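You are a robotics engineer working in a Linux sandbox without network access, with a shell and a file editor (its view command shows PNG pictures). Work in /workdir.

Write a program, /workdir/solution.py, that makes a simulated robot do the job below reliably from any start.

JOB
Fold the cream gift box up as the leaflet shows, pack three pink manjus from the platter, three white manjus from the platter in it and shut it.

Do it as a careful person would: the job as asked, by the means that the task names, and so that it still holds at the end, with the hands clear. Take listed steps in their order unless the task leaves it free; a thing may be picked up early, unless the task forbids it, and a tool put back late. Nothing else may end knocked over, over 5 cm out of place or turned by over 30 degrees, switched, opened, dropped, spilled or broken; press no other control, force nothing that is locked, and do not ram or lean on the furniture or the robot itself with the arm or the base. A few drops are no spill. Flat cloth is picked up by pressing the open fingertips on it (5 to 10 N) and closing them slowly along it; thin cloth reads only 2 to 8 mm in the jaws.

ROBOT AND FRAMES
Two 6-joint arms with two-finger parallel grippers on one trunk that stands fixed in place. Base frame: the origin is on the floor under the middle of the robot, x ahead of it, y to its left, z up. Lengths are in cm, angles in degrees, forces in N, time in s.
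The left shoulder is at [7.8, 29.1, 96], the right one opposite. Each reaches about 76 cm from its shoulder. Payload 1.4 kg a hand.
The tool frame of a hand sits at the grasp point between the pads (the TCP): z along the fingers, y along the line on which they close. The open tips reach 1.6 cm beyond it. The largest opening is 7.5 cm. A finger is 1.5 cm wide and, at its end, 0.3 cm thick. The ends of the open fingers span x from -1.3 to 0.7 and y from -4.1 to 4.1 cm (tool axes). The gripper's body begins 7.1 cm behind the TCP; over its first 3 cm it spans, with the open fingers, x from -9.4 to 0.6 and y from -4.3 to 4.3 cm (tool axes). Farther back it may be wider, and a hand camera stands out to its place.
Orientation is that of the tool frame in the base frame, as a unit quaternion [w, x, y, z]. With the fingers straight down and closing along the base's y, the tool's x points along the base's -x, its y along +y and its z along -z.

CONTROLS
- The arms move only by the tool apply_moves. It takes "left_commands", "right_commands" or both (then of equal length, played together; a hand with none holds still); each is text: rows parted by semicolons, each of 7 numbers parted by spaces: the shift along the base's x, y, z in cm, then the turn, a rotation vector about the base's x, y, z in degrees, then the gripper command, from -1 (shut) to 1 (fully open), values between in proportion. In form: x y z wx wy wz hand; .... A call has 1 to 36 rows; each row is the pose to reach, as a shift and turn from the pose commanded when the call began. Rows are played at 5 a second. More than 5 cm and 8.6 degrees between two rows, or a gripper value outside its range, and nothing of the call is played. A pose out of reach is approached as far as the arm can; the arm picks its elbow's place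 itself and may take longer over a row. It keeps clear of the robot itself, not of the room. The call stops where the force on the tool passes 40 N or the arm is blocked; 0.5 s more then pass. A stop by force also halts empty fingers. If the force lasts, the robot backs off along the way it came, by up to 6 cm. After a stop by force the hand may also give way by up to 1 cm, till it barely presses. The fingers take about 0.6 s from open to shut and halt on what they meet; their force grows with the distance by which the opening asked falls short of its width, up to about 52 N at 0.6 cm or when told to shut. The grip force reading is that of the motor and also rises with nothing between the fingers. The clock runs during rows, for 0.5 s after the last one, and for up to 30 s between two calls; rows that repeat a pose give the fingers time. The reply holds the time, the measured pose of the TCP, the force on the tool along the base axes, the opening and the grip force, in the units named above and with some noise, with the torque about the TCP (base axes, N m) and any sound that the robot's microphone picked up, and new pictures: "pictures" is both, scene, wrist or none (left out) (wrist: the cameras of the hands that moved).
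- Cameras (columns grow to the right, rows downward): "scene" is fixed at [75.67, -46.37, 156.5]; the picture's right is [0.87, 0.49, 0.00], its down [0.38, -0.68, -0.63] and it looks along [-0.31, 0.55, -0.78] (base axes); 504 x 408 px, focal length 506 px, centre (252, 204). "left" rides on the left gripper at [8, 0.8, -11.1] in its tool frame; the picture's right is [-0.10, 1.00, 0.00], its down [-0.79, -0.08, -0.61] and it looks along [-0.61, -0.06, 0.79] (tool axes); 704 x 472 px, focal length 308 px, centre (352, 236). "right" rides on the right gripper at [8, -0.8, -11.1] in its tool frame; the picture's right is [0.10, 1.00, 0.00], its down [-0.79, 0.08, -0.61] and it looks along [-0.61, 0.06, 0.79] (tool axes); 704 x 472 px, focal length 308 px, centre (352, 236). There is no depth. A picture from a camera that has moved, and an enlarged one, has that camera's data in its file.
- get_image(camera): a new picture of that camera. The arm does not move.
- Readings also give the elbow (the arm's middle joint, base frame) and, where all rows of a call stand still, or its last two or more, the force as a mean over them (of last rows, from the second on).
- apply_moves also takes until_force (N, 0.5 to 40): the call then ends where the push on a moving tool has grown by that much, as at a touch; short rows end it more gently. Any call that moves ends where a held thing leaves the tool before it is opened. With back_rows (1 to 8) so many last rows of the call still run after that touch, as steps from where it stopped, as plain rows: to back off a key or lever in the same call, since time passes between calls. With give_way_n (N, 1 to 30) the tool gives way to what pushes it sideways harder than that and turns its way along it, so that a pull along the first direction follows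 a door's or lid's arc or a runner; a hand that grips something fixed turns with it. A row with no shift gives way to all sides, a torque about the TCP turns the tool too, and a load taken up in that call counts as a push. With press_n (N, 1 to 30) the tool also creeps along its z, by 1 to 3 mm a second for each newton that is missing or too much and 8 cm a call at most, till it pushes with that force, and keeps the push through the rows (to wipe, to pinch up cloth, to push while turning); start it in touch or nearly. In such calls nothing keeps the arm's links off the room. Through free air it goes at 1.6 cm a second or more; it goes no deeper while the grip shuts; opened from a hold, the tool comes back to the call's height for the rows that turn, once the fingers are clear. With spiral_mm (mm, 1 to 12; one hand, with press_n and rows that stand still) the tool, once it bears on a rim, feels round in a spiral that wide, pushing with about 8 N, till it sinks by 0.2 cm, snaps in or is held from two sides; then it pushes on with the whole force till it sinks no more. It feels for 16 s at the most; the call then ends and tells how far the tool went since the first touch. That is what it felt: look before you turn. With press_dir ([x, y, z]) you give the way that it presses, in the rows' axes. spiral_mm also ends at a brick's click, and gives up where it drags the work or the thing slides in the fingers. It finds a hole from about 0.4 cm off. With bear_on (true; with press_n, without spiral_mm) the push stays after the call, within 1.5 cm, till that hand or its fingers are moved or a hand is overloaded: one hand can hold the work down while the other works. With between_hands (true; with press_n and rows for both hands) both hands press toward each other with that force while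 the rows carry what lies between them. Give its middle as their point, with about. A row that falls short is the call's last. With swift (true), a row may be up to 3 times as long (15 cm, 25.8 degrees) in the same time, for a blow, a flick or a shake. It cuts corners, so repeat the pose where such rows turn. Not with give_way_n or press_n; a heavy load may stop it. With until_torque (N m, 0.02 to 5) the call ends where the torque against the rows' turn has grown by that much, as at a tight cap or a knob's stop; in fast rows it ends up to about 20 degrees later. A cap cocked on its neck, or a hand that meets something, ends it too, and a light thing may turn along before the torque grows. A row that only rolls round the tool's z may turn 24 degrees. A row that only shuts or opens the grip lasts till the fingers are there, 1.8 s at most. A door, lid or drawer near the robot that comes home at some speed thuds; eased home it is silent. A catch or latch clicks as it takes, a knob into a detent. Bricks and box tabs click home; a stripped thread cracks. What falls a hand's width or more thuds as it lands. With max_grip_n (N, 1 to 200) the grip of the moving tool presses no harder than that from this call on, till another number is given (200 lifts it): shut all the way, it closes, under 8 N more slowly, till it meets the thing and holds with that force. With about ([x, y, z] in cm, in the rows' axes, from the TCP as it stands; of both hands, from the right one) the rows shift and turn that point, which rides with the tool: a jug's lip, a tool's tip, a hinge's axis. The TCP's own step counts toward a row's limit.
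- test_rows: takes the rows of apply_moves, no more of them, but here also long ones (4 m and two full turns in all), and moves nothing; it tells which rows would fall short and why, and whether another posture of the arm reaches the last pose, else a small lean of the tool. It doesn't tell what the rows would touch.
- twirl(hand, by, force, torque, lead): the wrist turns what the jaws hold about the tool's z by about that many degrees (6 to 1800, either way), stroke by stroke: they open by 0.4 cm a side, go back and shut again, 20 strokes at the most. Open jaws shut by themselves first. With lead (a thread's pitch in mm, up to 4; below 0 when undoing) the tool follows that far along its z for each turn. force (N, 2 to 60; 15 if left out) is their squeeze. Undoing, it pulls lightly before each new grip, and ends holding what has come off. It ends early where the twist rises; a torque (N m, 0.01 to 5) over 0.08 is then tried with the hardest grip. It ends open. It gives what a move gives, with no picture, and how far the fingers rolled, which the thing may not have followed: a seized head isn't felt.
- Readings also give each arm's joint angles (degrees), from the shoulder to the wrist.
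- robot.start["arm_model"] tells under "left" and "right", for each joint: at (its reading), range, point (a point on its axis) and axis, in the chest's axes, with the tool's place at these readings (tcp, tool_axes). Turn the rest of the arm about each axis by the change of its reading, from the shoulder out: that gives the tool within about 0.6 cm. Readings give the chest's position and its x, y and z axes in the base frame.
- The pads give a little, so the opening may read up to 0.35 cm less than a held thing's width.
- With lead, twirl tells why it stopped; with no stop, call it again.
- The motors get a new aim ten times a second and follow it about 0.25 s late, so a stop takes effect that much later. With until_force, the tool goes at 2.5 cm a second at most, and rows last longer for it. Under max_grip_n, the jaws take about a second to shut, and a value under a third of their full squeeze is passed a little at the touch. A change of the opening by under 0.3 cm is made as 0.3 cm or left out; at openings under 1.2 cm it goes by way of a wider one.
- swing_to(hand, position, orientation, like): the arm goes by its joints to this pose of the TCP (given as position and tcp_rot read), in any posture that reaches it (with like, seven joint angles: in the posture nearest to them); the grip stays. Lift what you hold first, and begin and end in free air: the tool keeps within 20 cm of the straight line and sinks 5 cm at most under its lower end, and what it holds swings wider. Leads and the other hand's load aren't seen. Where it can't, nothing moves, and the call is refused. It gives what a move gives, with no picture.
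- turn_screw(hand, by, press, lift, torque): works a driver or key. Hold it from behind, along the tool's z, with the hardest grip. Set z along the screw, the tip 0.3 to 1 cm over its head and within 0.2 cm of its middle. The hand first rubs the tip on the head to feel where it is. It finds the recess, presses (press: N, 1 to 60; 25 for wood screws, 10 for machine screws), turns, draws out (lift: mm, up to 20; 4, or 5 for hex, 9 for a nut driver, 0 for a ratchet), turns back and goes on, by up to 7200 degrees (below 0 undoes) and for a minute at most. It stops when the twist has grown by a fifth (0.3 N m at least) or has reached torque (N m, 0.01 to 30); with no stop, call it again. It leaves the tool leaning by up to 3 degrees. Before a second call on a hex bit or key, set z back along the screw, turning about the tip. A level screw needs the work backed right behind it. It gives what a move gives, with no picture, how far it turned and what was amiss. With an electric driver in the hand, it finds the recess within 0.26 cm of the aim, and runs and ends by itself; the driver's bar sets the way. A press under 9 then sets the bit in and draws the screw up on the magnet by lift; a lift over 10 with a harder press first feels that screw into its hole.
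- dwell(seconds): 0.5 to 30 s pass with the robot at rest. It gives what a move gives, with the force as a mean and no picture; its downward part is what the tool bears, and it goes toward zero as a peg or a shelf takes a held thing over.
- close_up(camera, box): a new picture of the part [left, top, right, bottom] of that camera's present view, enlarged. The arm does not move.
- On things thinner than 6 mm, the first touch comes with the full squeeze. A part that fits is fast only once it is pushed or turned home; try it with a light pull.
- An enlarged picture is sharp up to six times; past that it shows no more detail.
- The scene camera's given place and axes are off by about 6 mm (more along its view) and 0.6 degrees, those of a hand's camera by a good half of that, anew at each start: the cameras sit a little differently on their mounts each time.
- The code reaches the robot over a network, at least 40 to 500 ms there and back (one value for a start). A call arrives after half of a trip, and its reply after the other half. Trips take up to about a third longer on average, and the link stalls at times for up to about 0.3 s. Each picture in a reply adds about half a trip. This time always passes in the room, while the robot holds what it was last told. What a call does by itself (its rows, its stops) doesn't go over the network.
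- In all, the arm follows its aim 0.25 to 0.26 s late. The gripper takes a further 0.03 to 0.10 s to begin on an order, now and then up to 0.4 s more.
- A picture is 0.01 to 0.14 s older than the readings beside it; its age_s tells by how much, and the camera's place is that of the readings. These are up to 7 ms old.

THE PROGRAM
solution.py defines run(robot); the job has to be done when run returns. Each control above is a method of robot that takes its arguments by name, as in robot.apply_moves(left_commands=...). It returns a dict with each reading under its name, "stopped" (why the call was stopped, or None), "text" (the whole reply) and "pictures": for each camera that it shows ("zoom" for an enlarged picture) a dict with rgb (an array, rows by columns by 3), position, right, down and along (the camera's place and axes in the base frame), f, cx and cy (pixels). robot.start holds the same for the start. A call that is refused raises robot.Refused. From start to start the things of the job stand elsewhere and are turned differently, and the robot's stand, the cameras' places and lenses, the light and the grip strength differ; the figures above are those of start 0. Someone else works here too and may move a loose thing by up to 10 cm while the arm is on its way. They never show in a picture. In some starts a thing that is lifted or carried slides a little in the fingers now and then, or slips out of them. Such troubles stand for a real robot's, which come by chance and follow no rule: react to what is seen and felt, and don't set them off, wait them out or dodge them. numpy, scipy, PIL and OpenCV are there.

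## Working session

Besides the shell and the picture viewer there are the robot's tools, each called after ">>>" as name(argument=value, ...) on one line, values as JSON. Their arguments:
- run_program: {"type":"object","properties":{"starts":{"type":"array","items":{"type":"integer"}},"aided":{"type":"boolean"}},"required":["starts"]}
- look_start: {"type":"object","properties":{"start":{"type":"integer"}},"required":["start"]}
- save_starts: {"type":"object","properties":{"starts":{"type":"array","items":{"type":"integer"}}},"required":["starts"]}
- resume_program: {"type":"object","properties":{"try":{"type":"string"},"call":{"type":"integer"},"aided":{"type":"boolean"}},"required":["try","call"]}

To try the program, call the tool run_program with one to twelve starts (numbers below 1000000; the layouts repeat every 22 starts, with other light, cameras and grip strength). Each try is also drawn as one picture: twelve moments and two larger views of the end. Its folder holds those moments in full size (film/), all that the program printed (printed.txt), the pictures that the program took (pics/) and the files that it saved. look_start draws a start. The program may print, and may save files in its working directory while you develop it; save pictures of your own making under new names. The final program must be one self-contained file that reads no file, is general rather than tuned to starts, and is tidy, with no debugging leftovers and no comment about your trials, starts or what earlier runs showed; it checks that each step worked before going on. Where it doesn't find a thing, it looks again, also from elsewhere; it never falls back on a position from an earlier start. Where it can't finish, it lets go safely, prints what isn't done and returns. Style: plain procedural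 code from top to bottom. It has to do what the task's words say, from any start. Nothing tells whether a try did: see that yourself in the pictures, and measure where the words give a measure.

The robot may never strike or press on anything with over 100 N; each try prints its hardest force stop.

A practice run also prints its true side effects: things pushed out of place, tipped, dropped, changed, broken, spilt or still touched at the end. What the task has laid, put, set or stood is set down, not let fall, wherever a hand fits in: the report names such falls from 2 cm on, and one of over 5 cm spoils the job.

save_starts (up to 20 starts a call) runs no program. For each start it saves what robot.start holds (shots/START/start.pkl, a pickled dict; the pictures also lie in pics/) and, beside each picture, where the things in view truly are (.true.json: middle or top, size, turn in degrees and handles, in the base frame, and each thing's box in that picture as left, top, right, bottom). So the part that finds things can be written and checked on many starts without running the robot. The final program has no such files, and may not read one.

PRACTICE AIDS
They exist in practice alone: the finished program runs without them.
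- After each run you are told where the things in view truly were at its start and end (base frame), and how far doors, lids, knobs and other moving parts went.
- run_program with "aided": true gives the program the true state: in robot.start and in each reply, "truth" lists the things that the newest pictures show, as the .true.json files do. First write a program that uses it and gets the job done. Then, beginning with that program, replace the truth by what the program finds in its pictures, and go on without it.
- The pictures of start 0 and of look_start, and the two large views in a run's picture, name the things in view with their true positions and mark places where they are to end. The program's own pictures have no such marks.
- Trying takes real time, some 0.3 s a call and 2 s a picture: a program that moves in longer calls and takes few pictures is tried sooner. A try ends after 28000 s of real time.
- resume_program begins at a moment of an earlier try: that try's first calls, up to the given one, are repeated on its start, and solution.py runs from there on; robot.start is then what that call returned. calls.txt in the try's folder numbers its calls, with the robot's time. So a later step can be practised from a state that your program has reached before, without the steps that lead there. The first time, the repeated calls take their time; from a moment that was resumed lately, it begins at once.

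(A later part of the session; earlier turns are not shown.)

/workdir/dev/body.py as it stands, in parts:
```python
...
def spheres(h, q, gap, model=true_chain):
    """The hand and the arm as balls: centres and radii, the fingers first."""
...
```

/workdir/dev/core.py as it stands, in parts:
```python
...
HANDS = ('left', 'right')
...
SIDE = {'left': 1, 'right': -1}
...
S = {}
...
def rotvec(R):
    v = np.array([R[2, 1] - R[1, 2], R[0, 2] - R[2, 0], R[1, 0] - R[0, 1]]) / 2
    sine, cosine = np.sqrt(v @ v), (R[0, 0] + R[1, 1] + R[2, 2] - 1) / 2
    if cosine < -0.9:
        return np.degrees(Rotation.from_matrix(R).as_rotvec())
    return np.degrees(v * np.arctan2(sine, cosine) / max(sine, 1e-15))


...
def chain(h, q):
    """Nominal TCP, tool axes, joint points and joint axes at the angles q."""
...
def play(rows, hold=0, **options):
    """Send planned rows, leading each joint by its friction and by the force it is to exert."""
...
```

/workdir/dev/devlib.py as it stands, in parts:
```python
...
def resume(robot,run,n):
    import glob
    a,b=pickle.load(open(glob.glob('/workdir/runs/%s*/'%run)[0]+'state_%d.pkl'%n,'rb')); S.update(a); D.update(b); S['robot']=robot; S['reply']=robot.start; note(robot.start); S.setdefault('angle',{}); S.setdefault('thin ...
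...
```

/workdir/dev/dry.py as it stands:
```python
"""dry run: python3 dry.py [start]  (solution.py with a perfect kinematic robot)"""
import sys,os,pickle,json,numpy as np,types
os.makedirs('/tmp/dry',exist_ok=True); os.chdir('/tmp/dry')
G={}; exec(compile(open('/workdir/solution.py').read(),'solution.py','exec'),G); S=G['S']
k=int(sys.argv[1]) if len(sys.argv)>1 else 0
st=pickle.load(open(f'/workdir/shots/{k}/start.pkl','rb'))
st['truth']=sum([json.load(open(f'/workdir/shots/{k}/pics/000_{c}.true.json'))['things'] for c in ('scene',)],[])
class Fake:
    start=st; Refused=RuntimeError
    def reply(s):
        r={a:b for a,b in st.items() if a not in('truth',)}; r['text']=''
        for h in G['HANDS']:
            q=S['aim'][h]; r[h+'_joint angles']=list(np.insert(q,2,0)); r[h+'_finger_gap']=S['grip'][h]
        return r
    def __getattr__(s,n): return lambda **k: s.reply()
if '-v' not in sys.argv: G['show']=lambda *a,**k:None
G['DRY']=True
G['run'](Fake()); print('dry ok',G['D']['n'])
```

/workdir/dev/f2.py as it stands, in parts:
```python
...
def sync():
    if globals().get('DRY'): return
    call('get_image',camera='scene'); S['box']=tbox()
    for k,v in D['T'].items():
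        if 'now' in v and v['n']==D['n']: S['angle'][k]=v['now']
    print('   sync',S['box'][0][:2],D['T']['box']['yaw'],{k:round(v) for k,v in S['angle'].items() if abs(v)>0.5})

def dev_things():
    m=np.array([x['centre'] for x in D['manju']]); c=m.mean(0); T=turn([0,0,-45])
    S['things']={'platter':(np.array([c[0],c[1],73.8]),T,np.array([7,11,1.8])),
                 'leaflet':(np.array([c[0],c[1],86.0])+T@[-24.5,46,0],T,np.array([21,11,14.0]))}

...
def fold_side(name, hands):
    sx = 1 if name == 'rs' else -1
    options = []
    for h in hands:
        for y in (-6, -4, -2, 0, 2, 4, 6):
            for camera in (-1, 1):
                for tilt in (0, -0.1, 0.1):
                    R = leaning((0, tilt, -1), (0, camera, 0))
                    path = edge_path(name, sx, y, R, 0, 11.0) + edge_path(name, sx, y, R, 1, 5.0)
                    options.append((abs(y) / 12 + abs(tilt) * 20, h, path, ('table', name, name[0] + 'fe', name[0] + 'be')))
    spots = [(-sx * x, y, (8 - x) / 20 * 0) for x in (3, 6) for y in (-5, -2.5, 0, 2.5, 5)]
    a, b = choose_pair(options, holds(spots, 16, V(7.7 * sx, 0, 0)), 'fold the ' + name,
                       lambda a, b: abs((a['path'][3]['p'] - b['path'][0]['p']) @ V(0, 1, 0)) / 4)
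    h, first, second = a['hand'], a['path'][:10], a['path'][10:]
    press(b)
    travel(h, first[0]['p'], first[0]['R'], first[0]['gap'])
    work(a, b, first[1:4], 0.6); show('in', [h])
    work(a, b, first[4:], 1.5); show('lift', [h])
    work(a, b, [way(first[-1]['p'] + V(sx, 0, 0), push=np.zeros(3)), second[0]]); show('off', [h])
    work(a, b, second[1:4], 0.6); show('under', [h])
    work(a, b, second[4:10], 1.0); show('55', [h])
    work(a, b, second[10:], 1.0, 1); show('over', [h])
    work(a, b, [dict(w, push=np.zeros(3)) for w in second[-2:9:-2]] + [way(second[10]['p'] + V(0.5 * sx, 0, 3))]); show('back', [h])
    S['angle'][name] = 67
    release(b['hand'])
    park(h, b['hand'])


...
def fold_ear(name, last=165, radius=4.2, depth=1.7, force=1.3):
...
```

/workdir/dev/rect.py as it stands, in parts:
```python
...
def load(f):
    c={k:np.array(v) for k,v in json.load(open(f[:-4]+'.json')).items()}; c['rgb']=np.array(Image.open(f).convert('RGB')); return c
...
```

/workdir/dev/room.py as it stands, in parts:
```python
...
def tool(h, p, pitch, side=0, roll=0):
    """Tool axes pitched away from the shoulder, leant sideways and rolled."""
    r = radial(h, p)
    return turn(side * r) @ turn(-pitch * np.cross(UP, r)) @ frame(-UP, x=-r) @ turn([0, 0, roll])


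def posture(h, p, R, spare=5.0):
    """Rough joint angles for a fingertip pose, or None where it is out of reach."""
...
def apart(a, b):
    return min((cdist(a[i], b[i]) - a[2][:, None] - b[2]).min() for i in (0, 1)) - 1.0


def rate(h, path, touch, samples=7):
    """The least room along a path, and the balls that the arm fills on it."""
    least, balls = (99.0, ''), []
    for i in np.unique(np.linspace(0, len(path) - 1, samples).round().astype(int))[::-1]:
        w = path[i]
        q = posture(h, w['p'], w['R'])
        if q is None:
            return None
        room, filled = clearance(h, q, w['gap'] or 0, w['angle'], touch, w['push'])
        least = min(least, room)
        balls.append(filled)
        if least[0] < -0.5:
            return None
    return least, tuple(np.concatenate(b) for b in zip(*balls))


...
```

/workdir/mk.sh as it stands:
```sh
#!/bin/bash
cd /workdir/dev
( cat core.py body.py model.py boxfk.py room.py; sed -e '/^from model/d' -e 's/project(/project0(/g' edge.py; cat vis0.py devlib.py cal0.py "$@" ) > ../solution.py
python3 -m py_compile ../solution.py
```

>>> resume_program(try="010_start0", call=24, aided=true)

```text
start 0: the program crashed; ended at 129 s after 25 calls; force stops 0; side effects: bun box is still touched; bun box right side is still touched; picture: runs/027_start0/film.png
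truly, at the start (base frame, cm): cream gift box middle [40.8, 15.8, 72.1], turned -46.0 degrees; pink manju middle [63.1, 0.9, 74.2], turned -45.0 degrees; cream gift box inside top [40.9, 16.0, 72.3], turned -46.0 degrees; pink manju middle [57.6, -4.6, 74.2], turned -45.0 degrees; pink manju middle [52.1, -10.1, 74.2], turned -45.0 degrees; white manju middle [57.8, -15.8, 74.2], turned -45.0 degrees; white manju middle [63.3, -10.2, 74.2], turned -45.0 degrees; white manju middle [68.8, -4.7, 74.2], turned -45.0 degrees; cream gift box left front ear middle [24.6, 17.9, 72.1], turned to -0.0 degrees (shut 90.0, open 0.0); cream gift box front wall middle [33.4, 8.8, 72.1], turned to -0.0 degrees (shut 90.0, open 0.0); cream gift box wall top middle [31.3, 6.8, 72.1], turned to -0.0 degrees (shut 90.0, open 0.0); cream gift box left side middle [32.0, 25.0, 72.1], turned to 0.0 degrees (shut 90.0, open 0.0); cream gift box inner wall middle [29.3, 4.8, 72.1], turned to -0.0 degrees (shut 90.0, open 0.0); cream gift box right front ear middle [42.2, -0.4, 72.1], turned to -0.0 degrees (shut 90.0, open 0.0); cream gift box left back ear middle [39.3, 32.1, 72.1], turned to 0.0 degrees (shut 90.0, open 0.0); cream gift box back wall middle [48.2, 22.9, 72.1], turned to -0.0 degrees (shut 90.0, open 0.0)
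truly, at the end (base frame, cm): cream gift box middle [38.1, 13.3, 72.1], turned -44.0 degrees; pink manju middle [63.1, 0.9, 74.2], turned -45.0 degrees; cream gift box inside top [38.3, 13.4, 72.3], turned -44.0 degrees; pink manju middle [57.6, -4.6, 74.2], turned -45.0 degrees; pink manju middle [52.1, -10.1, 74.2], turned -45.0 degrees; white manju middle [57.8, -15.8, 74.2], turned -45.0 degrees; white manju middle [63.3, -10.2, 74.2], turned -45.0 degrees; white manju middle [68.8, -4.7, 74.2], turned -45.0 degrees; cream gift box right front ear middle [39.8, -2.7, 73.3], turned to 0.5 degrees (shut 90.0, open 0.0); cream gift box left front ear middle [23.0, 13.7, 74.5], turned to 0.0 degrees (shut 90.0, open 0.0); cream gift box right side middle [47.0, 4.6, 73.3], turned to 26.6 degrees (shut 90.0, open 0.0); cream gift box front wall middle [31.0, 6.0, 72.2], turned to 0.5 degrees (shut 90.0, open 0.0); cream gift box left side middle [30.2, 21.1, 74.5], turned to 67.7 degrees (shut 90.0, open 0.0); cream gift box wall top middle [29.0, 3.9, 72.2], turned to -0.0 degrees (shut 90.0, open 0.0); cream gift box inner wall middle [27.0, 1.9, 72.2], turned to -0.0 degrees (shut 90.0, open 0.0); cream gift box right back ear middle [54.1, 11.8, 73.3], turned to -0.0 degrees (shut 90.0, open 0.0)
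truly, parts that move: cream gift box left front ear turns from 90 (shut) to 0 (open) degrees: -0 at the start, -0 to -0 on the way, 0 at the end; cream gift box front wall turns from 90 (shut) to 0 (open) degrees: -0 at the start, -0 to 0.5 on the way, 0.5 at the end; cream gift box wall top turns from 90 (shut) to 0 (open) degrees: -0 at the start, -0 to -0 on the way, -0 at the end; cream gift box left side turns from 90 (shut) to 0 (open) degrees: 0 at the start, 0 to 131 on the way, 67.7 at the end; cream gift box inner wall turns from 90 (shut) to 0 (open) degrees: -0 at the start, -0 to -0 on the way, -0 at the end; cream gift box right front ear turns from 90 (shut) to 0 (open) degrees: -0 at the start, -0 to 0.5 on the way, 0.5 at the end; cream gift box left back ear turns from 90 (shut) to 0 (open) degrees: 0 at the start, 0 to 0 on the way, 0 at the end; cream gift box back wall turns from 90 (shut) to 0 (open) degrees: -0 at the start, -0.8 to -0 on the way, -0 at the end
 0.6 ] e[0.27 0.06 -0.07] r1 F[-5. 2. 7.] g6.53 lfe=0 fw=0 wt=-0 ls=7 rfe=0 lbe=0 bw=0 rs=0 box[-0.1  0.1  0.1] -46 t0
[32] 55 L [-10.21 -0.02  3.61] e[-0.22 -0.02 -0.11] r2 F[-6. -0. 0.] g6.53 lfe=0 fw=0 wt=-0 ls=47 rfe=0 lbe=0 bw=0 rs=0 box[-0.1  0.1  0.1] -46 t0
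[33] over L [-4.21 0.08 3.43] e[0.56 0.08 -0.03] r1 F[-3. -1. 2.] g6.53 lfe=0 fw=0 wt=-0 ls=131 rfe=0 lbe=0 bw=0 rs=0 box[-0.1  0.1  0.1] -46 t0
[34] back L [-10.17 -0.22  6.97] e[-0.29 -0.22 0.02] r1 F[1. 0. -1.] g6.49 lfe=0 fw=0 wt=-0 ls=68 rfe=0 lbe=0 bw=0 rs=0 box[-0.1  0.1  0.1] -46 t0
   sync [40.9 16. ] -46.0 {'ls': 68}
 > carry l c0.3 table2.3 p[-12. -0.  7.] z[ 0.3 -0. -1. ] x[-0. -1. 0.] 
[40] grip L [-11.06 -0.28  2.97] e[0.25 -0.28 -0. ] r1 F[-0. 0. 1.] g0.22 lfe=0 fw=0 wt=0 ls=73 iw=-0 lbe=0 bw=-0 llw=0 box[-0.1  0.2  0.2] -46 t0
[41] moved L [-11.42 -0.03  3.22] e[-0.12 -0.03 0.05] r1 F[0. 2. -2.] g0.22 lfe=0 fw=0 wt=0 ls=73 iw=-0 lbe=0 bw=-1 llw=0 box[-0.6  0.5  0.3] -44 t1
   sync [38.1 13.3] -44.0 {'ls': 68}
 > fold the rs l c0.5 platter4.4 p[13. -6. 3.] z[-0.1 0. -1. ] x[-0. -1. -0.] r c0.7 robot1.2 p[-6. -5. 0.] z[-0.1 0.6 -0.8] x[ 0.8 -0.4 -0.4] apart 1.3
[48] in L [11.59 -6.55 0.1 ] e[-0.37 -0.55 -0.13] r1 F[12. 0. 2.] g6.60 lfe=0 fw=0 wt=-0 ls=68 iw=-0 rfe=0 rs=0 rbe=-0 box[0.  0.  0.1] -44 t0
   # 49 left hand out of reach, approached as far as the arm can: row 7 (row 7: the arm would meet the other arm; short by 0.3 cm and 1.0 degrees)
Traceback (most recent call last):
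  File "solution.py", line 823, in run
    fold_side('rs',HANDS); sync()
    ~~~~~~~~~^^^^^^^^^^^^
  File "solution.py", line 753, in fold_side
    work(a, b, first[4:], 1.5); show('lift', [h])
    ~~~~^^^^^^^^^^^^^^^^^^^^^^
  File "solution.py", line 707, in work
    return move(speed=speed, hold=hold, **{a['hand']: path, b['hand']: counter})
  File "solution.py", line 226, in move
    play(plan({h: w if isinstance(w, list) else [w] for h, w in paths.items()}, speed, spin), hold, **(options or {}))
    ~~~~^^^^^^^^^^^^^^^^^^^^^^^^^^^^^^^^^^^^^^^^^^^^^^^^^^^^^^^^^^^^^^^^^^^^^^^^^^^^^^^^^^^^^^^^^^^^^^^^^^^^^^^^^^^^^^
  File "solution.py", line 222, in play
    raise Trouble('the move ended early: %s' % (reply['stopped'] or 'out of reach'))
<run_path>.Trouble: the move ended early: out of reach
```

```bash
cd /workdir/dev; cat > e8.py <<'E'
def run(robot):
    resume(robot,'010',24); rng=np.random.default_rng(0); out=[]
    while len(out)<260:
        c=np.array([rng.uniform(28,48),rng.uniform(0,25),rng.uniform(73,80)]); goal={}
        for h in HANDS:
            p=c+np.r_[rng.uniform(-9,9,2),rng.uniform(-1,3)]
            goal[h]=posture(h,p,tool(h,p,rng.uniform(-10,50),rng.uniform(-30,30),rng.uniform(-110,110)))
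        if any(q is None for q in goal.values()): continue
        gaps={h:rng.choice([0,6.5]) for h in HANDS}
        fs=np.linspace(0,1,200); qs={h:[S['sent'][h]+f*(goal[h]-S['sent'][h]) for f in fs] for h in HANDS}
        def d(i):
            a,b=[spheres(h,qs[h][i],gaps[h],chain) for h in HANDS]
            return (cdist(a[0],b[0])-a[1][:,None]-b[1]).min()
        ds=np.array([d(i) for i in range(0,200,4)]).repeat(4)
        if ds.min()>1.5: continue
        i0=np.argmax(ds<7); i1=np.argmax(ds<-2) if ds.min()<-2 else 199
        idx=list(np.linspace(0,i0,8).astype(int)[1:-1])+list(np.linspace(i0,i1,30).astype(int))
        cmd={}
        for h in HANDS:
            p0,R0=S['command'][h]; L=[]
            for i in idx:
                p,R=chain(h,qs[h][i])[:2]; L.append(' '.join('%.3f'%v for v in (*(p-p0),*rotvec(R@R0.T),gaps[h]/3.75-1)))
            cmd[h+'_commands']='; '.join(L)
        try: r=robot.test_rows(**cmd)
        except robot.Refused as e: print(e); continue
        out.append(({h:[qs[h][i] for i in idx] for h in HANDS},gaps,r['text']))
        if len(out)<3: print(r['text'][:700])
    pickle.dump(out,open('probe.pkl','wb'))
E
cd ..; ./mk.sh f2.py e8.py
```

```text
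(no output)
```

>>> resume_program(try="010_start0", call=24)

```text
start 0: the program ran to its end; ended at 131 s after 260 calls; force stops 0; side effects: none; picture: runs/028_start0/film.png
truly, at the start (base frame, cm): cream gift box middle [40.8, 15.8, 72.1], turned -46.0 degrees; pink manju middle [63.1, 0.9, 74.2], turned -45.0 degrees; cream gift box inside top [40.9, 16.0, 72.3], turned -46.0 degrees; pink manju middle [57.6, -4.6, 74.2], turned -45.0 degrees; pink manju middle [52.1, -10.1, 74.2], turned -45.0 degrees; white manju middle [57.8, -15.8, 74.2], turned -45.0 degrees; white manju middle [63.3, -10.2, 74.2], turned -45.0 degrees; white manju middle [68.8, -4.7, 74.2], turned -45.0 degrees; cream gift box left front ear middle [24.6, 17.9, 72.1], turned to -0.0 degrees (shut 90.0, open 0.0); cream gift box front wall middle [33.4, 8.8, 72.1], turned to -0.0 degrees (shut 90.0, open 0.0); cream gift box wall top middle [31.3, 6.8, 72.1], turned to -0.0 degrees (shut 90.0, open 0.0); cream gift box left side middle [32.0, 25.0, 72.1], turned to 0.0 degrees (shut 90.0, open 0.0); cream gift box inner wall middle [29.3, 4.8, 72.1], turned to -0.0 degrees (shut 90.0, open 0.0); cream gift box right front ear middle [42.2, -0.4, 72.1], turned to -0.0 degrees (shut 90.0, open 0.0); cream gift box left back ear middle [39.3, 32.1, 72.1], turned to 0.0 degrees (shut 90.0, open 0.0); cream gift box back wall middle [48.2, 22.9, 72.1], turned to -0.0 degrees (shut 90.0, open 0.0)
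truly, at the end (base frame, cm): cream gift box middle [40.8, 15.8, 72.1], turned -46.0 degrees; pink manju middle [63.1, 0.9, 74.2], turned -45.0 degrees; cream gift box inside top [40.9, 16.0, 72.3], turned -46.0 degrees; pink manju middle [57.6, -4.6, 74.2], turned -45.0 degrees; pink manju middle [52.1, -10.1, 74.2], turned -45.0 degrees; white manju middle [57.8, -15.8, 74.2], turned -45.0 degrees; white manju middle [63.3, -10.2, 74.2], turned -45.0 degrees; white manju middle [68.8, -4.7, 74.2], turned -45.0 degrees; cream gift box left back ear middle [39.3, 32.1, 72.1], turned to 0.0 degrees (shut 90.0, open 0.0); cream gift box left lid wing middle [47.3, 38.3, 72.1], turned to 0.0 degrees (shut 90.0, open 0.0); cream gift box left side middle [32.0, 25.0, 72.1], turned to 0.0 degrees (shut 90.0, open 0.0); cream gift box left front ear middle [24.6, 17.9, 72.1], turned to -0.0 degrees (shut 90.0, open 0.0); cream gift box back wall middle [48.2, 22.9, 72.1], turned to -0.0 degrees (shut 90.0, open 0.0); cream gift box lid middle [55.2, 29.6, 72.1], turned to 0.0 degrees (shut 90.0, open 0.0); cream gift box lid flap middle [61.8, 36.0, 72.1], turned to 0.0 degrees (shut 90.0, open 0.0); cream gift box right front ear middle [42.2, -0.4, 72.1], turned to -0.0 degrees (shut 90.0, open 0.0)
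truly, parts that move: cream gift box left front ear turns from 90 (shut) to 0 (open) degrees: -0 at the start, -0 to -0 on the way, -0 at the end; cream gift box front wall turns from 90 (shut) to 0 (open) degrees: -0 at the start, -0 to -0 on the way, -0 at the end; cream gift box wall top turns from 90 (shut) to 0 (open) degrees: -0 at the start, -0 to -0 on the way, -0 at the end; cream gift box left side turns from 90 (shut) to 0 (open) degrees: 0 at the start, 0 to 0 on the way, 0 at the end; cream gift box inner wall turns from 90 (shut) to 0 (open) degrees: -0 at the start, -0 to -0 on the way, -0 at the end; cream gift box right front ear turns from 90 (shut) to 0 (open) degrees: -0 at the start, -0 to -0 on the way, -0 at the end; cream gift box left back ear turns from 90 (shut) to 0 (open) degrees: 0 at the start, 0 to 0 on the way, 0 at the end; cream gift box back wall turns from 90 (shut) to 0 (open) degrees: -0 at the start, -0 to -0 on the way, -0 at the end
right hand would fall short: row 24 (row 24: the arm would meet the other arm; short by 0.6 cm and 0.0 degrees; another posture of the arm reaches the last pose)
left hand would fall short: row 33 (row 33: the arm would meet the other arm; short by 0.4 cm and 0.0 degrees; another posture of the arm reaches the last pose)
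```

```bash
cd /workdir/dev; cat > an8.py <<'E'
import sys,pickle,numpy as np,re
G={}; exec(compile(open('/workdir/solution.py').read(),'s','exec'),G); S=G['S']; globals().update({k:v for k,v in G.items() if not k.startswith('__')})
a,b=pickle.load(open('/workdir/runs/026_start0/state_29.pkl','rb')); S.update(a)
out=pickle.load(open('/workdir/runs/028_start0/probe.pkl','rb'))
def name(i):
    if i<30: return 'f%d'%(i%15)
    i-=30
    return 'body' if i<16 else 'mot%d'%(i-16) if i<20 else 'knob' if i==20 else 'stick' if i<25 else 'cam' if i==25 else 'L%d'%(i-26)
rows=[]
for qs,gaps,t in out:
    m=re.search(r'\(rows? (\d+): ([^;]*); short by ([\d.]+)',t)
    if not m: k=None
    else: k=int(m.group(1))-1
    def d(i):
        a,b=[spheres(h,qs[h][i],gaps[h],chain) for h in HANDS]
        D=cdist(a[0],b[0])-a[1][:,None]-b[1]; i,j=np.unravel_index(D.argmin(),D.shape); return D.min(),name(i),name(j)
    if k is None: rows.append((-9,'free',min(d(i) for i in range(36)),t[:40]))
    elif 'other arm' in m.group(2): rows.append((d(k)[0],'ref',d(k),round(d(k-1)[0],1),m.group(3)))
rows.sort(key=lambda r:-r[0])
ref=[r for r in rows if r[1]=='ref']; print(len(ref),np.percentile([r[0] for r in ref],[0,10,25,50,75,90,95,100]))
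for r in ref[:45]: print(round(r[0],1),r[2][1:],r[3:],end=' | ')
print(); print([round(r[2][0],1) for r in rows if r[1]=='free'])
E
python3 an8.py
```

```text
33 [-1.84 -1.7  -1.44 -0.93  0.02  0.29  0.76  1.75]
1.7 ('body', 'body') (np.float64(1.5), '0.2') | 1.2 ('L0', 'L1') (np.float64(1.7), '0.6') | 0.5 ('L0', 'L0') (np.float64(1.1), '0.3') | 0.3 ('mot3', 'L0') (np.float64(0.6), '0.7') | 0.3 ('knob', 'f14') (np.float64(0.6), '0.3') | 0.3 ('L0', 'L0') (np.float64(0.7), '0.4') | 0.2 ('L0', 'L0') (np.float64(0.8), '0.3') | 0.1 ('mot2', 'cam') (np.float64(0.0), '0.5') | 0.0 ('f9', 'body') (np.float64(0.2), '0.4') | -0.1 ('L0', 'L0') (np.float64(0.2), '0.3') | -0.3 ('body', 'body') (np.float64(-0.0), '0.4') | -0.3 ('L0', 'L0') (np.float64(-0.2), '0.4') | -0.3 ('body', 'body') (np.float64(-0.2), '0.5') | -0.7 ('cam', 'stick') (np.float64(-0.2), '0.3') | -0.8 ('f14', 'f12') (np.float64(-0.5), '0.3') | -0.8 ('f14', 'body') (np.float64(-0.6), '0.4') | -0.9 ('L0', 'L0') (np.float64(-0.6), '0.4') | -0.9 ('L2', 'L1') (np.float64(-1.2), '0.3') | -1.0 ('f9', 'f14') (np.float64(-0.3), '0.5') | -1.1 ('L1', 'L3') (np.float64(-0.6), '0.3') | -1.2 ('body', 'body') (np.float64(-1.2), '0.3') | -1.2 ('mot1', 'cam') (np.float64(-0.9), '0.4') | -1.3 ('body', 'body') (np.float64(-1.2), '0.4') | -1.4 ('body', 'body') (np.float64(-0.8), '0.4') | -1.4 ('L0', 'body') (np.float64(-1.3), '0.4') | -1.6 ('L0', 'L0') (np.float64(-1.3), '0.4') | -1.6 ('body', 'body') (np.float64(-1.6), '0.4') | -1.6 ('body', 'f13') (np.float64(-1.5), '0.5') | -1.7 ('body', 'body') (np.float64(-1.4), '0.3') | -1.7 ('body', 'body') (np.float64(-1.8), '0.6') | -1.8 ('body', 'f14') (np.float64(-2.1), '0.3') | -1.8 ('mot0', 'f13') (np.float64(-1.8), '0.3') | -1.8 ('f14', 'f10') (np.float64(-1.2), '0.6') | 
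[np.float64(-2.2), np.float64(-2.5), np.float64(-2.7), np.float64(-3.2), np.float64(-2.0), np.float64(-2.5), np.float64(-2.7), np.float64(-3.2), np.float64(-2.3), np.float64(0.5), np.float64(-0.9), np.float64(-2.3), np.float64(-2.7), np.float64(-3.5), np.float64(-2.2), np.float64(-2.8), np.float64(-1.2), np.float64(-2.1), np.float64(-2.7), np.float64(-0.2), np.float64(-2.3), np.float64(-2.3), np.float64(-0.0), np.float64(-2.1), np.float64(-2.2), np.float64(-3.2), np.float64(-2.2), np.float64(-3.8), np.float64(-3.2), np.float64(0.0), np.float64(-0.8), np.float64(-2.3), np.float64(-2.3), np.float64(-1.0), np.float64(-2.1), np.float64(-2.3), np.float64(-0.8), np.float64(-2.6), np.float64(-2.3), np.float64(-2.2), np.float64(-2.1), np.float64(-3.0), np.float64(-2.5), np.float64(-0.4), np.float64(0.5), np.float64(-1.6), np.float64(-0.4), np.float64(-0.7), np.float64(-2.2), np.float64(-2.2), np.float64(-2.4), np.float64(-2.6), np.float64(-3.0), np.float64(-1.8), np.float64(-2.4), np.float64(-1.0), np.float64(-2.1), np.float64(-2.0), np.float64(-2.6), np.float64(-1.9), np.float64(-1.3), np.float64(-2.4), np.float64(-2.4), np.float64(-2.7), np.float64(-2.0), np.float64(-2.8), np.float64(-2.6), np.float64(-0.3), np.float64(-2.4), np.float64(-2.5), np.float64(-3.4), np.float64(-2.4), np.float64(-2.7), np.float64(-2.2), np.float64(-2.3), np.float64(-2.2), np.float64(-1.8), np.float64(-2.3), np.float64(-2.0), np.float64(-2.3), np.float64(-0.5), np.float64(-2.5), np.float64(-3.2), np.float64(-1.6), np.float64(1.0), np.float64(-3.8), np.float64(-3.2), np.float64(-2.2), np.float64(-2.8), np.float64(-3.0), np.float64(-2.2), np.float64(-2.2), np.float64(-2.2), np.float64(-1.4), np.float64(-3.6), np.float64(-3.0), np.float64(-2.4), np.float64(-2.4), np.float64(-2.2), np.float64(-1.2), np.float64(-0.3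), np.float64(-2.7), np.float64(-2.2), np.float64(-2.8), np.float64(-2.1), np.float64(-2.7), np.float64(-2.3), np.float64(-0.7), np.float64(-2.4), np.float64(-1.5), np.float64(-2.0), np.float64(-2.6), np.float64(-2.2), np.float64(-2.5), np.float64(-1.5), np.float64(-2.0), np.float64(-3.1), np.float64(-1.2), np.float64(-2.3), np.float64(-0.7), np.float64(-2.6), np.float64(-3.0), np.float64(-2.1), np.float64(0.1), np.float64(-2.7), np.float64(-3.6), np.float64(-3.1), np.float64(-1.0), np.float64(-0.8), np.float64(-3.0), np.float64(-2.8), np.float64(-2.0), np.float64(-3.0), np.float64(-2.3), np.float64(-2.3), np.float64(-2.6), np.float64(-2.1), np.float64(-2.1), np.float64(-2.8), np.float64(-2.9), np.float64(-3.4), np.float64(-1.7), np.float64(-1.0), np.float64(-0.2), np.float64(-2.2), np.float64(-3.2), np.float64(-2.4), np.float64(-0.8), np.float64(-2.7), np.float64(-0.1), np.float64(-2.3), np.float64(-2.9), np.float64(-2.5), np.float64(-3.0), np.float64(0.8), np.float64(-2.2), np.float64(-2.2), np.float64(-2.6), np.float64(-3.4), np.float64(0.1), np.float64(-3.5), np.float64(-0.5), np.float64(-2.6), np.float64(-2.0), np.float64(-2.1), np.float64(-2.4), np.float64(-2.0), np.float64(-2.2), np.float64(-3.2), np.float64(0.0), np.float64(-0.6), np.float64(-2.3), np.float64(-2.1), np.float64(-2.1), np.float64(-2.6), np.float64(-2.2), np.float64(-0.3), np.float64(-2.0), np.float64(-0.7), np.float64(-2.4), np.float64(-2.5), np.float64(-2.6), np.float64(1.5), np.float64(-2.0), np.float64(-3.2), np.float64(-3.6), np.float64(-2.1), np.float64(-2.4), np.float64(-3.0), np.float64(-2.2), np.float64(-2.5), np.float64(-2.8), np.float64(-3.0), np.float64(-1.5), np.float64(-3.6), np.float64(-2.2), np.float64(-2.2), np.float64(-1.5), np.float64(0.1), np.float64(-1.2), np.float64(-1.8), np.float64(-2.4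), np.float64(-2.2), np.float64(-2.3), np.float64(-1.2), np.float64(-2.1), np.float64(-2.3), np.float64(-2.0), np.float64(-1.3), np.float64(-3.5)]
```

```bash
cd /workdir/dev; python3 - <<'E'
s=open('room.py').read()
s=s.replace("def rate(h, path, touch, samples=7):","def rate(h, path, touch):")
s=s.replace("""    for i in np.unique(np.linspace(0, len(path) - 1, samples).round().astype(int))[::-1]:
        w = path[i]
""","""    for w in path[::-4] + [w for i, w in enumerate(path[::-1]) if i % 4]:
""")
s=s.replace("for i in (0, 1)) - 1.0","for i in (0, 1)) - 0.7")
open('room.py','w').write(s)
s=open('f2.py').read()
s=s.replace("options.append((abs(y) / 12 + abs(tilt) * 20, h, path","options.append((abs(y) / 12 + abs(tilt) * 20 + (SIDE[h] == sx), h, path")
open('f2.py','w').write(s)
E
cat > e9.py <<'E'
def run(robot):
    resume(robot,'027',44); dev_things(); sync()
    fold_side('rs',HANDS); sync()
    for e in ('rfe','lfe','rbe','lbe'):
        fold_ear(e); sync()
E
grep -n get_image ../runs/027_start0/calls.txt | tail -3
cd ..; ./mk.sh f2.py e9.py; cd dev; time python3 dry.py 0
```

```text
24:24 46.0 s get_image
38:38 90.5 s get_image
44:44 105.6 s get_image
 > fold the rs r c0.5 platter3.3 p[13. -6. 3.] z[-0.1 0. -1. ] x[-0. -1. -0.] l c0.7 robot1.3 p[-6. -2. 0.] z[ 0.4 0.1 -0.9] x[-0.3 1. -0. ] apart 1.5
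 > fold the rfe r c0.6 table1.8 p[ 14. -11.  2.] z[-0.3 0. -0.9] x[-0.9 0.  0.3] l c0.0 rbe4.7 p[-2. 5. 0.] z[ 0. 0. -1.] x[-0.9 -0.4 0. ] apart 4.2
 > fold the lfe l c1.1 robot0.6 p[-15. -10.  2.] z[ 0.2 -0.3 -0.9] x[-0.7 0.6 -0.4] r c0.4 rs1.9 p[ 6. -4. 0.] z[-0.3 -0. -1. ] x[ 0. -1. -0.] apart 2.4
 > fold the rbe l c1.4 table1.5 p[15. 10. 2.] z[ 0.  0.4 -0.9] x[ 0.4 -0.9 -0.3] r c0.2 lfe1.9 p[-2. -5. 0.] z[-0.  0.3 -1. ] x[ 0.2 -0.9 -0.3] apart 1.5
 > fold the lbe l c0.3 llw1.9 p[-14. 11.  2.] z[ 0.5 -0.1 -0.9] x[-0.1 -1.  0. ] r c0.0 rfe2.9 p[ 2. -4. 0.] z[ 0. 0. -1.] x[ 0.1 -1.  0. ] apart 3.7
dry ok 93
real	0m13.761s
user	0m13.638s
sys	0m0.300s
```

>>> resume_program(try="027_start0", call=44, aided=true)

```text
start 0: the program ran to its end; ended at 311 s after 55 calls; force stops 0; side effects: none; picture: runs/029_start0/film.png
truly, at the start (base frame, cm): cream gift box middle [40.8, 15.8, 72.1], turned -46.0 degrees; pink manju middle [63.1, 0.9, 74.2], turned -45.0 degrees; cream gift box inside top [40.9, 16.0, 72.3], turned -46.0 degrees; pink manju middle [57.6, -4.6, 74.2], turned -45.0 degrees; pink manju middle [52.1, -10.1, 74.2], turned -45.0 degrees; white manju middle [57.8, -15.8, 74.2], turned -45.0 degrees; white manju middle [63.3, -10.2, 74.2], turned -45.0 degrees; white manju middle [68.8, -4.7, 74.2], turned -45.0 degrees; cream gift box left front ear middle [24.6, 17.9, 72.1], turned to -0.0 degrees (shut 90.0, open 0.0); cream gift box front wall middle [33.4, 8.8, 72.1], turned to -0.0 degrees (shut 90.0, open 0.0); cream gift box wall top middle [31.3, 6.8, 72.1], turned to -0.0 degrees (shut 90.0, open 0.0); cream gift box left side middle [32.0, 25.0, 72.1], turned to 0.0 degrees (shut 90.0, open 0.0); cream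 gift box inner wall middle [29.3, 4.8, 72.1], turned to -0.0 degrees (shut 90.0, open 0.0); cream gift box right front ear middle [42.2, -0.4, 72.1], turned to -0.0 degrees (shut 90.0, open 0.0); cream gift box left back ear middle [39.3, 32.1, 72.1], turned to 0.0 degrees (shut 90.0, open 0.0); cream gift box back wall middle [48.2, 22.9, 72.1], turned to -0.0 degrees (shut 90.0, open 0.0)
truly, at the end (base frame, cm): cream gift box middle [38.4, 13.3, 72.2], turned -44.0 degrees; pink manju middle [63.1, 0.9, 74.2], turned -45.0 degrees; cream gift box inside top [38.5, 13.4, 72.3], turned -44.0 degrees; pink manju middle [57.6, -4.6, 74.2], turned -45.0 degrees; pink manju middle [52.1, -10.1, 74.2], turned -45.0 degrees; white manju middle [57.8, -15.8, 74.2], turned -45.0 degrees; white manju middle [63.3, -10.2, 74.2], turned -45.0 degrees; white manju middle [68.8, -4.7, 74.2], turned -45.0 degrees; cream gift box left back ear middle [37.9, 27.9, 74.7], turned to 13.8 degrees (shut 90.0, open 0.0); cream gift box left lid wing middle [44.3, 35.9, 72.2], turned to 0.0 degrees (shut 90.0, open 0.0); cream gift box left side middle [30.4, 21.2, 74.5], turned to 63.9 degrees (shut 90.0, open 0.0); cream gift box lid middle [52.4, 27.5, 72.2], turned to -0.0 degrees (shut 90.0, open 0.0); cream gift box left front ear middle [27.0, 13.9, 75.7], turned to 85.4 degrees (shut 90.0, open 0.0); cream gift box back wall middle [45.6, 20.6, 72.2], turned to 0.0 degrees (shut 90.0, open 0.0); cream gift box lid flap middle [58.8, 34.1, 72.2], turned to 0.0 degrees (shut 90.0, open 0.0); cream gift box inner wall middle [27.3, 1.9, 72.2], turned to -0.0 degrees (shut 90.0, open 0.0)
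truly, parts that move: cream gift box left front ear turns from 90 (shut) to 0 (open) degrees: -0 at the start, -0 to 163.9 on the way, 85.4 at the end; cream gift box front wall turns from 90 (shut) to 0 (open) degrees: -0 at the start, -0 to 0.5 on the way, 0.1 at the end; cream gift box wall top turns from 90 (shut) to 0 (open) degrees: -0 at the start, -0 to -0 on the way, -0 at the end; cream gift box left side turns from 90 (shut) to 0 (open) degrees: 0 at the start, 0 to 131 on the way, 63.9 at the end; cream gift box inner wall turns from 90 (shut) to 0 (open) degrees: -0 at the start, -0 to -0 on the way, -0 at the end; cream gift box right front ear turns from 90 (shut) to 0 (open) degrees: -0 at the start, -0 to 163.9 on the way, 86.8 at the end; cream gift box left back ear turns from 90 (shut) to 0 (open) degrees: 0 at the start, 0 to 13.8 on the way, 13.8 at the end; cream gift box back wall turns from 90 (shut) to 0 (open) degrees: -0 at the start, -0.8 to -0 on the way, 0 at the end
 4.2
[63] 90 R [7.87 -7.65 4.68] e[0.34 0.34 -0.04] r1 F[-1. -5. 2.] g0.00 fw=0 wt=-0 ls=68 iw=-0 rfe=90 lbe=0 bw=0 rs=71 box[0.  0.  0.1] -44 t0
[64] over R [9.15 -4.45 4.51] e[0.61 -0.64 0.22] r1 F[0. -4. 1.] g0.00 fw=0 wt=-0 ls=68 rfe=164 lbe=0 bw=0 rs=71 rbe=-0 box[0.  0.  0.1] -44 t0
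[65] back R [7.7 -9.17 7.47] e[-0.15 0.04 -0.11] r0 F[-0. 0. -1.] g0.00 fw=0 wt=-0 ls=68 iw=-0 rfe=87 lbe=0 bw=0 rs=67 box[0.  0.  0.1] -44 t0
   sync [38.4 13.2] -44.0 {'ls': 68, 'rfe': 85, 'rs': 67}
 > fold the lfe l c1.1 robot0.7 p[-15. -10.  2.] z[ 0.2 -0.3 -0.9] x[-0.7 0.6 -0.4] r c0.6 rs1.3 p[6. 5. 0.] z[-0.  0.4 -0.9] x[-0.7 -0.6 -0.3] apart 0.8
[73] 90 L [-7.77 -9.11 4.67] e[-0.27 -0.23 -0.09] r2 F[-1. -2. 0.] g0.00 lfe=77 fw=0 wt=-0 ls=77 rfe=87 bw=0 rs=67 rbe=-0 box[0.  0.  0.1] -44 t0
[74] over L [-10.3  -3.75  3.7 ] e[-0.62 -0.27 -0.17] r2 F[2. -0. 1.] g0.00 lfe=164 fw=0 ls=54 rfe=87 lbe=0 bw=0 rs=67 rbe=-0 box[0.  0.  0.1] -44 t0
[75] back L [-7.87 -9.83 7.81] e[0.14 0.08 0.26] r1 F[-0. 1. -0.] g0.00 lfe=85 fw=0 wt=-0 ls=55 rfe=87 bw=0 rs=67 rbe=-0 box[0.  0.  0.1] -44 t0
   sync [38.4 13.3] -44.0 {'ls': 55, 'lfe': 85, 'rfe': 85, 'rs': 67}
 > fold the rbe l c1.3 table1.8 p[14. 11. 2.] z[ 0.2 0.1 -1. ] x[-0.4 -0.9 -0.1] r c0.4 lfe1.7 p[-6. 0. 0.] z[-0.1 0.4 -0.9] x[ 0.2 -0.9 -0.4] apart 1.8
[83] 90 L [8.01 8.23 4.92] e[0.4 -0.1 -0.01] r1 F[2. 2. -1.] g0.00 lfe=85 fw=0 wt=-0 ls=55 lbe=0 bw=0 rs=80 rbe=93 box[0.  0.  0.1] -44 t0
[84] over L [10.58 3.37 3.96] e[0.42 0.01 0.11] r2 F[-3. -0. -0.] g0.00 lfe=85 fw=0 ls=55 rfe=87 lbe=0 bw=0 rs=56 rbe=160 box[0.  0.  0.1] -44 t0
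[85] back L [8.15 9.36 7.86] e[0.14 -0.15 0.11] r1 F[-1. -1. -2.] g0.00 lfe=85 fw=0 wt=-0 ls=55 lbe=0 bw=0 rs=56 rbe=84 box[0.  0.  0.1] -44 t0
   sync [38.4 13.3] -44.0 {'ls': 55, 'lfe': 85, 'rfe': 85, 'rs': 67, 'rbe': 85}
 > fold the lbe l c0.3 table1.2 p[-14. 11.  1.] z[ 0.6 0.1 -0.8] x[ 0.6 -0.8 0.3] r c0.1 rfe3.1 p[ 2. -4. 0.] z[ 0. 0. -1.] x[ 0.8 -0.6 0. ] apart 2.3
[93] 90 L [-8.65 7.55 4.96] e[-0.07 -0.83 -0.22] r1 F[-0. 1. -2.] g0.00 lfe=85 fw=0 wt=-0 ls=68 iw=-0 rfe=87 lbe=14 rs=56 box[0.  0.  0.1] -44 t0
[94] over L [-10.04  3.65  4.13] e[-0.11 -0.01 -0.08] r2 F[-2. 1. 2.] g0.00 lfe=85 fw=0 wt=-0 ls=64 iw=-0 rfe=87 lbe=14 rs=56 box[0.  0.  0.1] -44 t0
[95] back L [-8.78 9.37 8.08] e[0.13 -0.04 0.14] r1 F[1. 0. -1.] g0.00 lfe=85 fw=0 wt=-0 ls=64 iw=-0 rfe=87 lbe=14 rs=56 box[0.  0.  0.1] -44 t0
   sync [38.4 13.3] -44.0 {'ls': 64, 'lfe': 85, 'rfe': 85, 'lbe': 14, 'rs': 67, 'rbe': 85}
```

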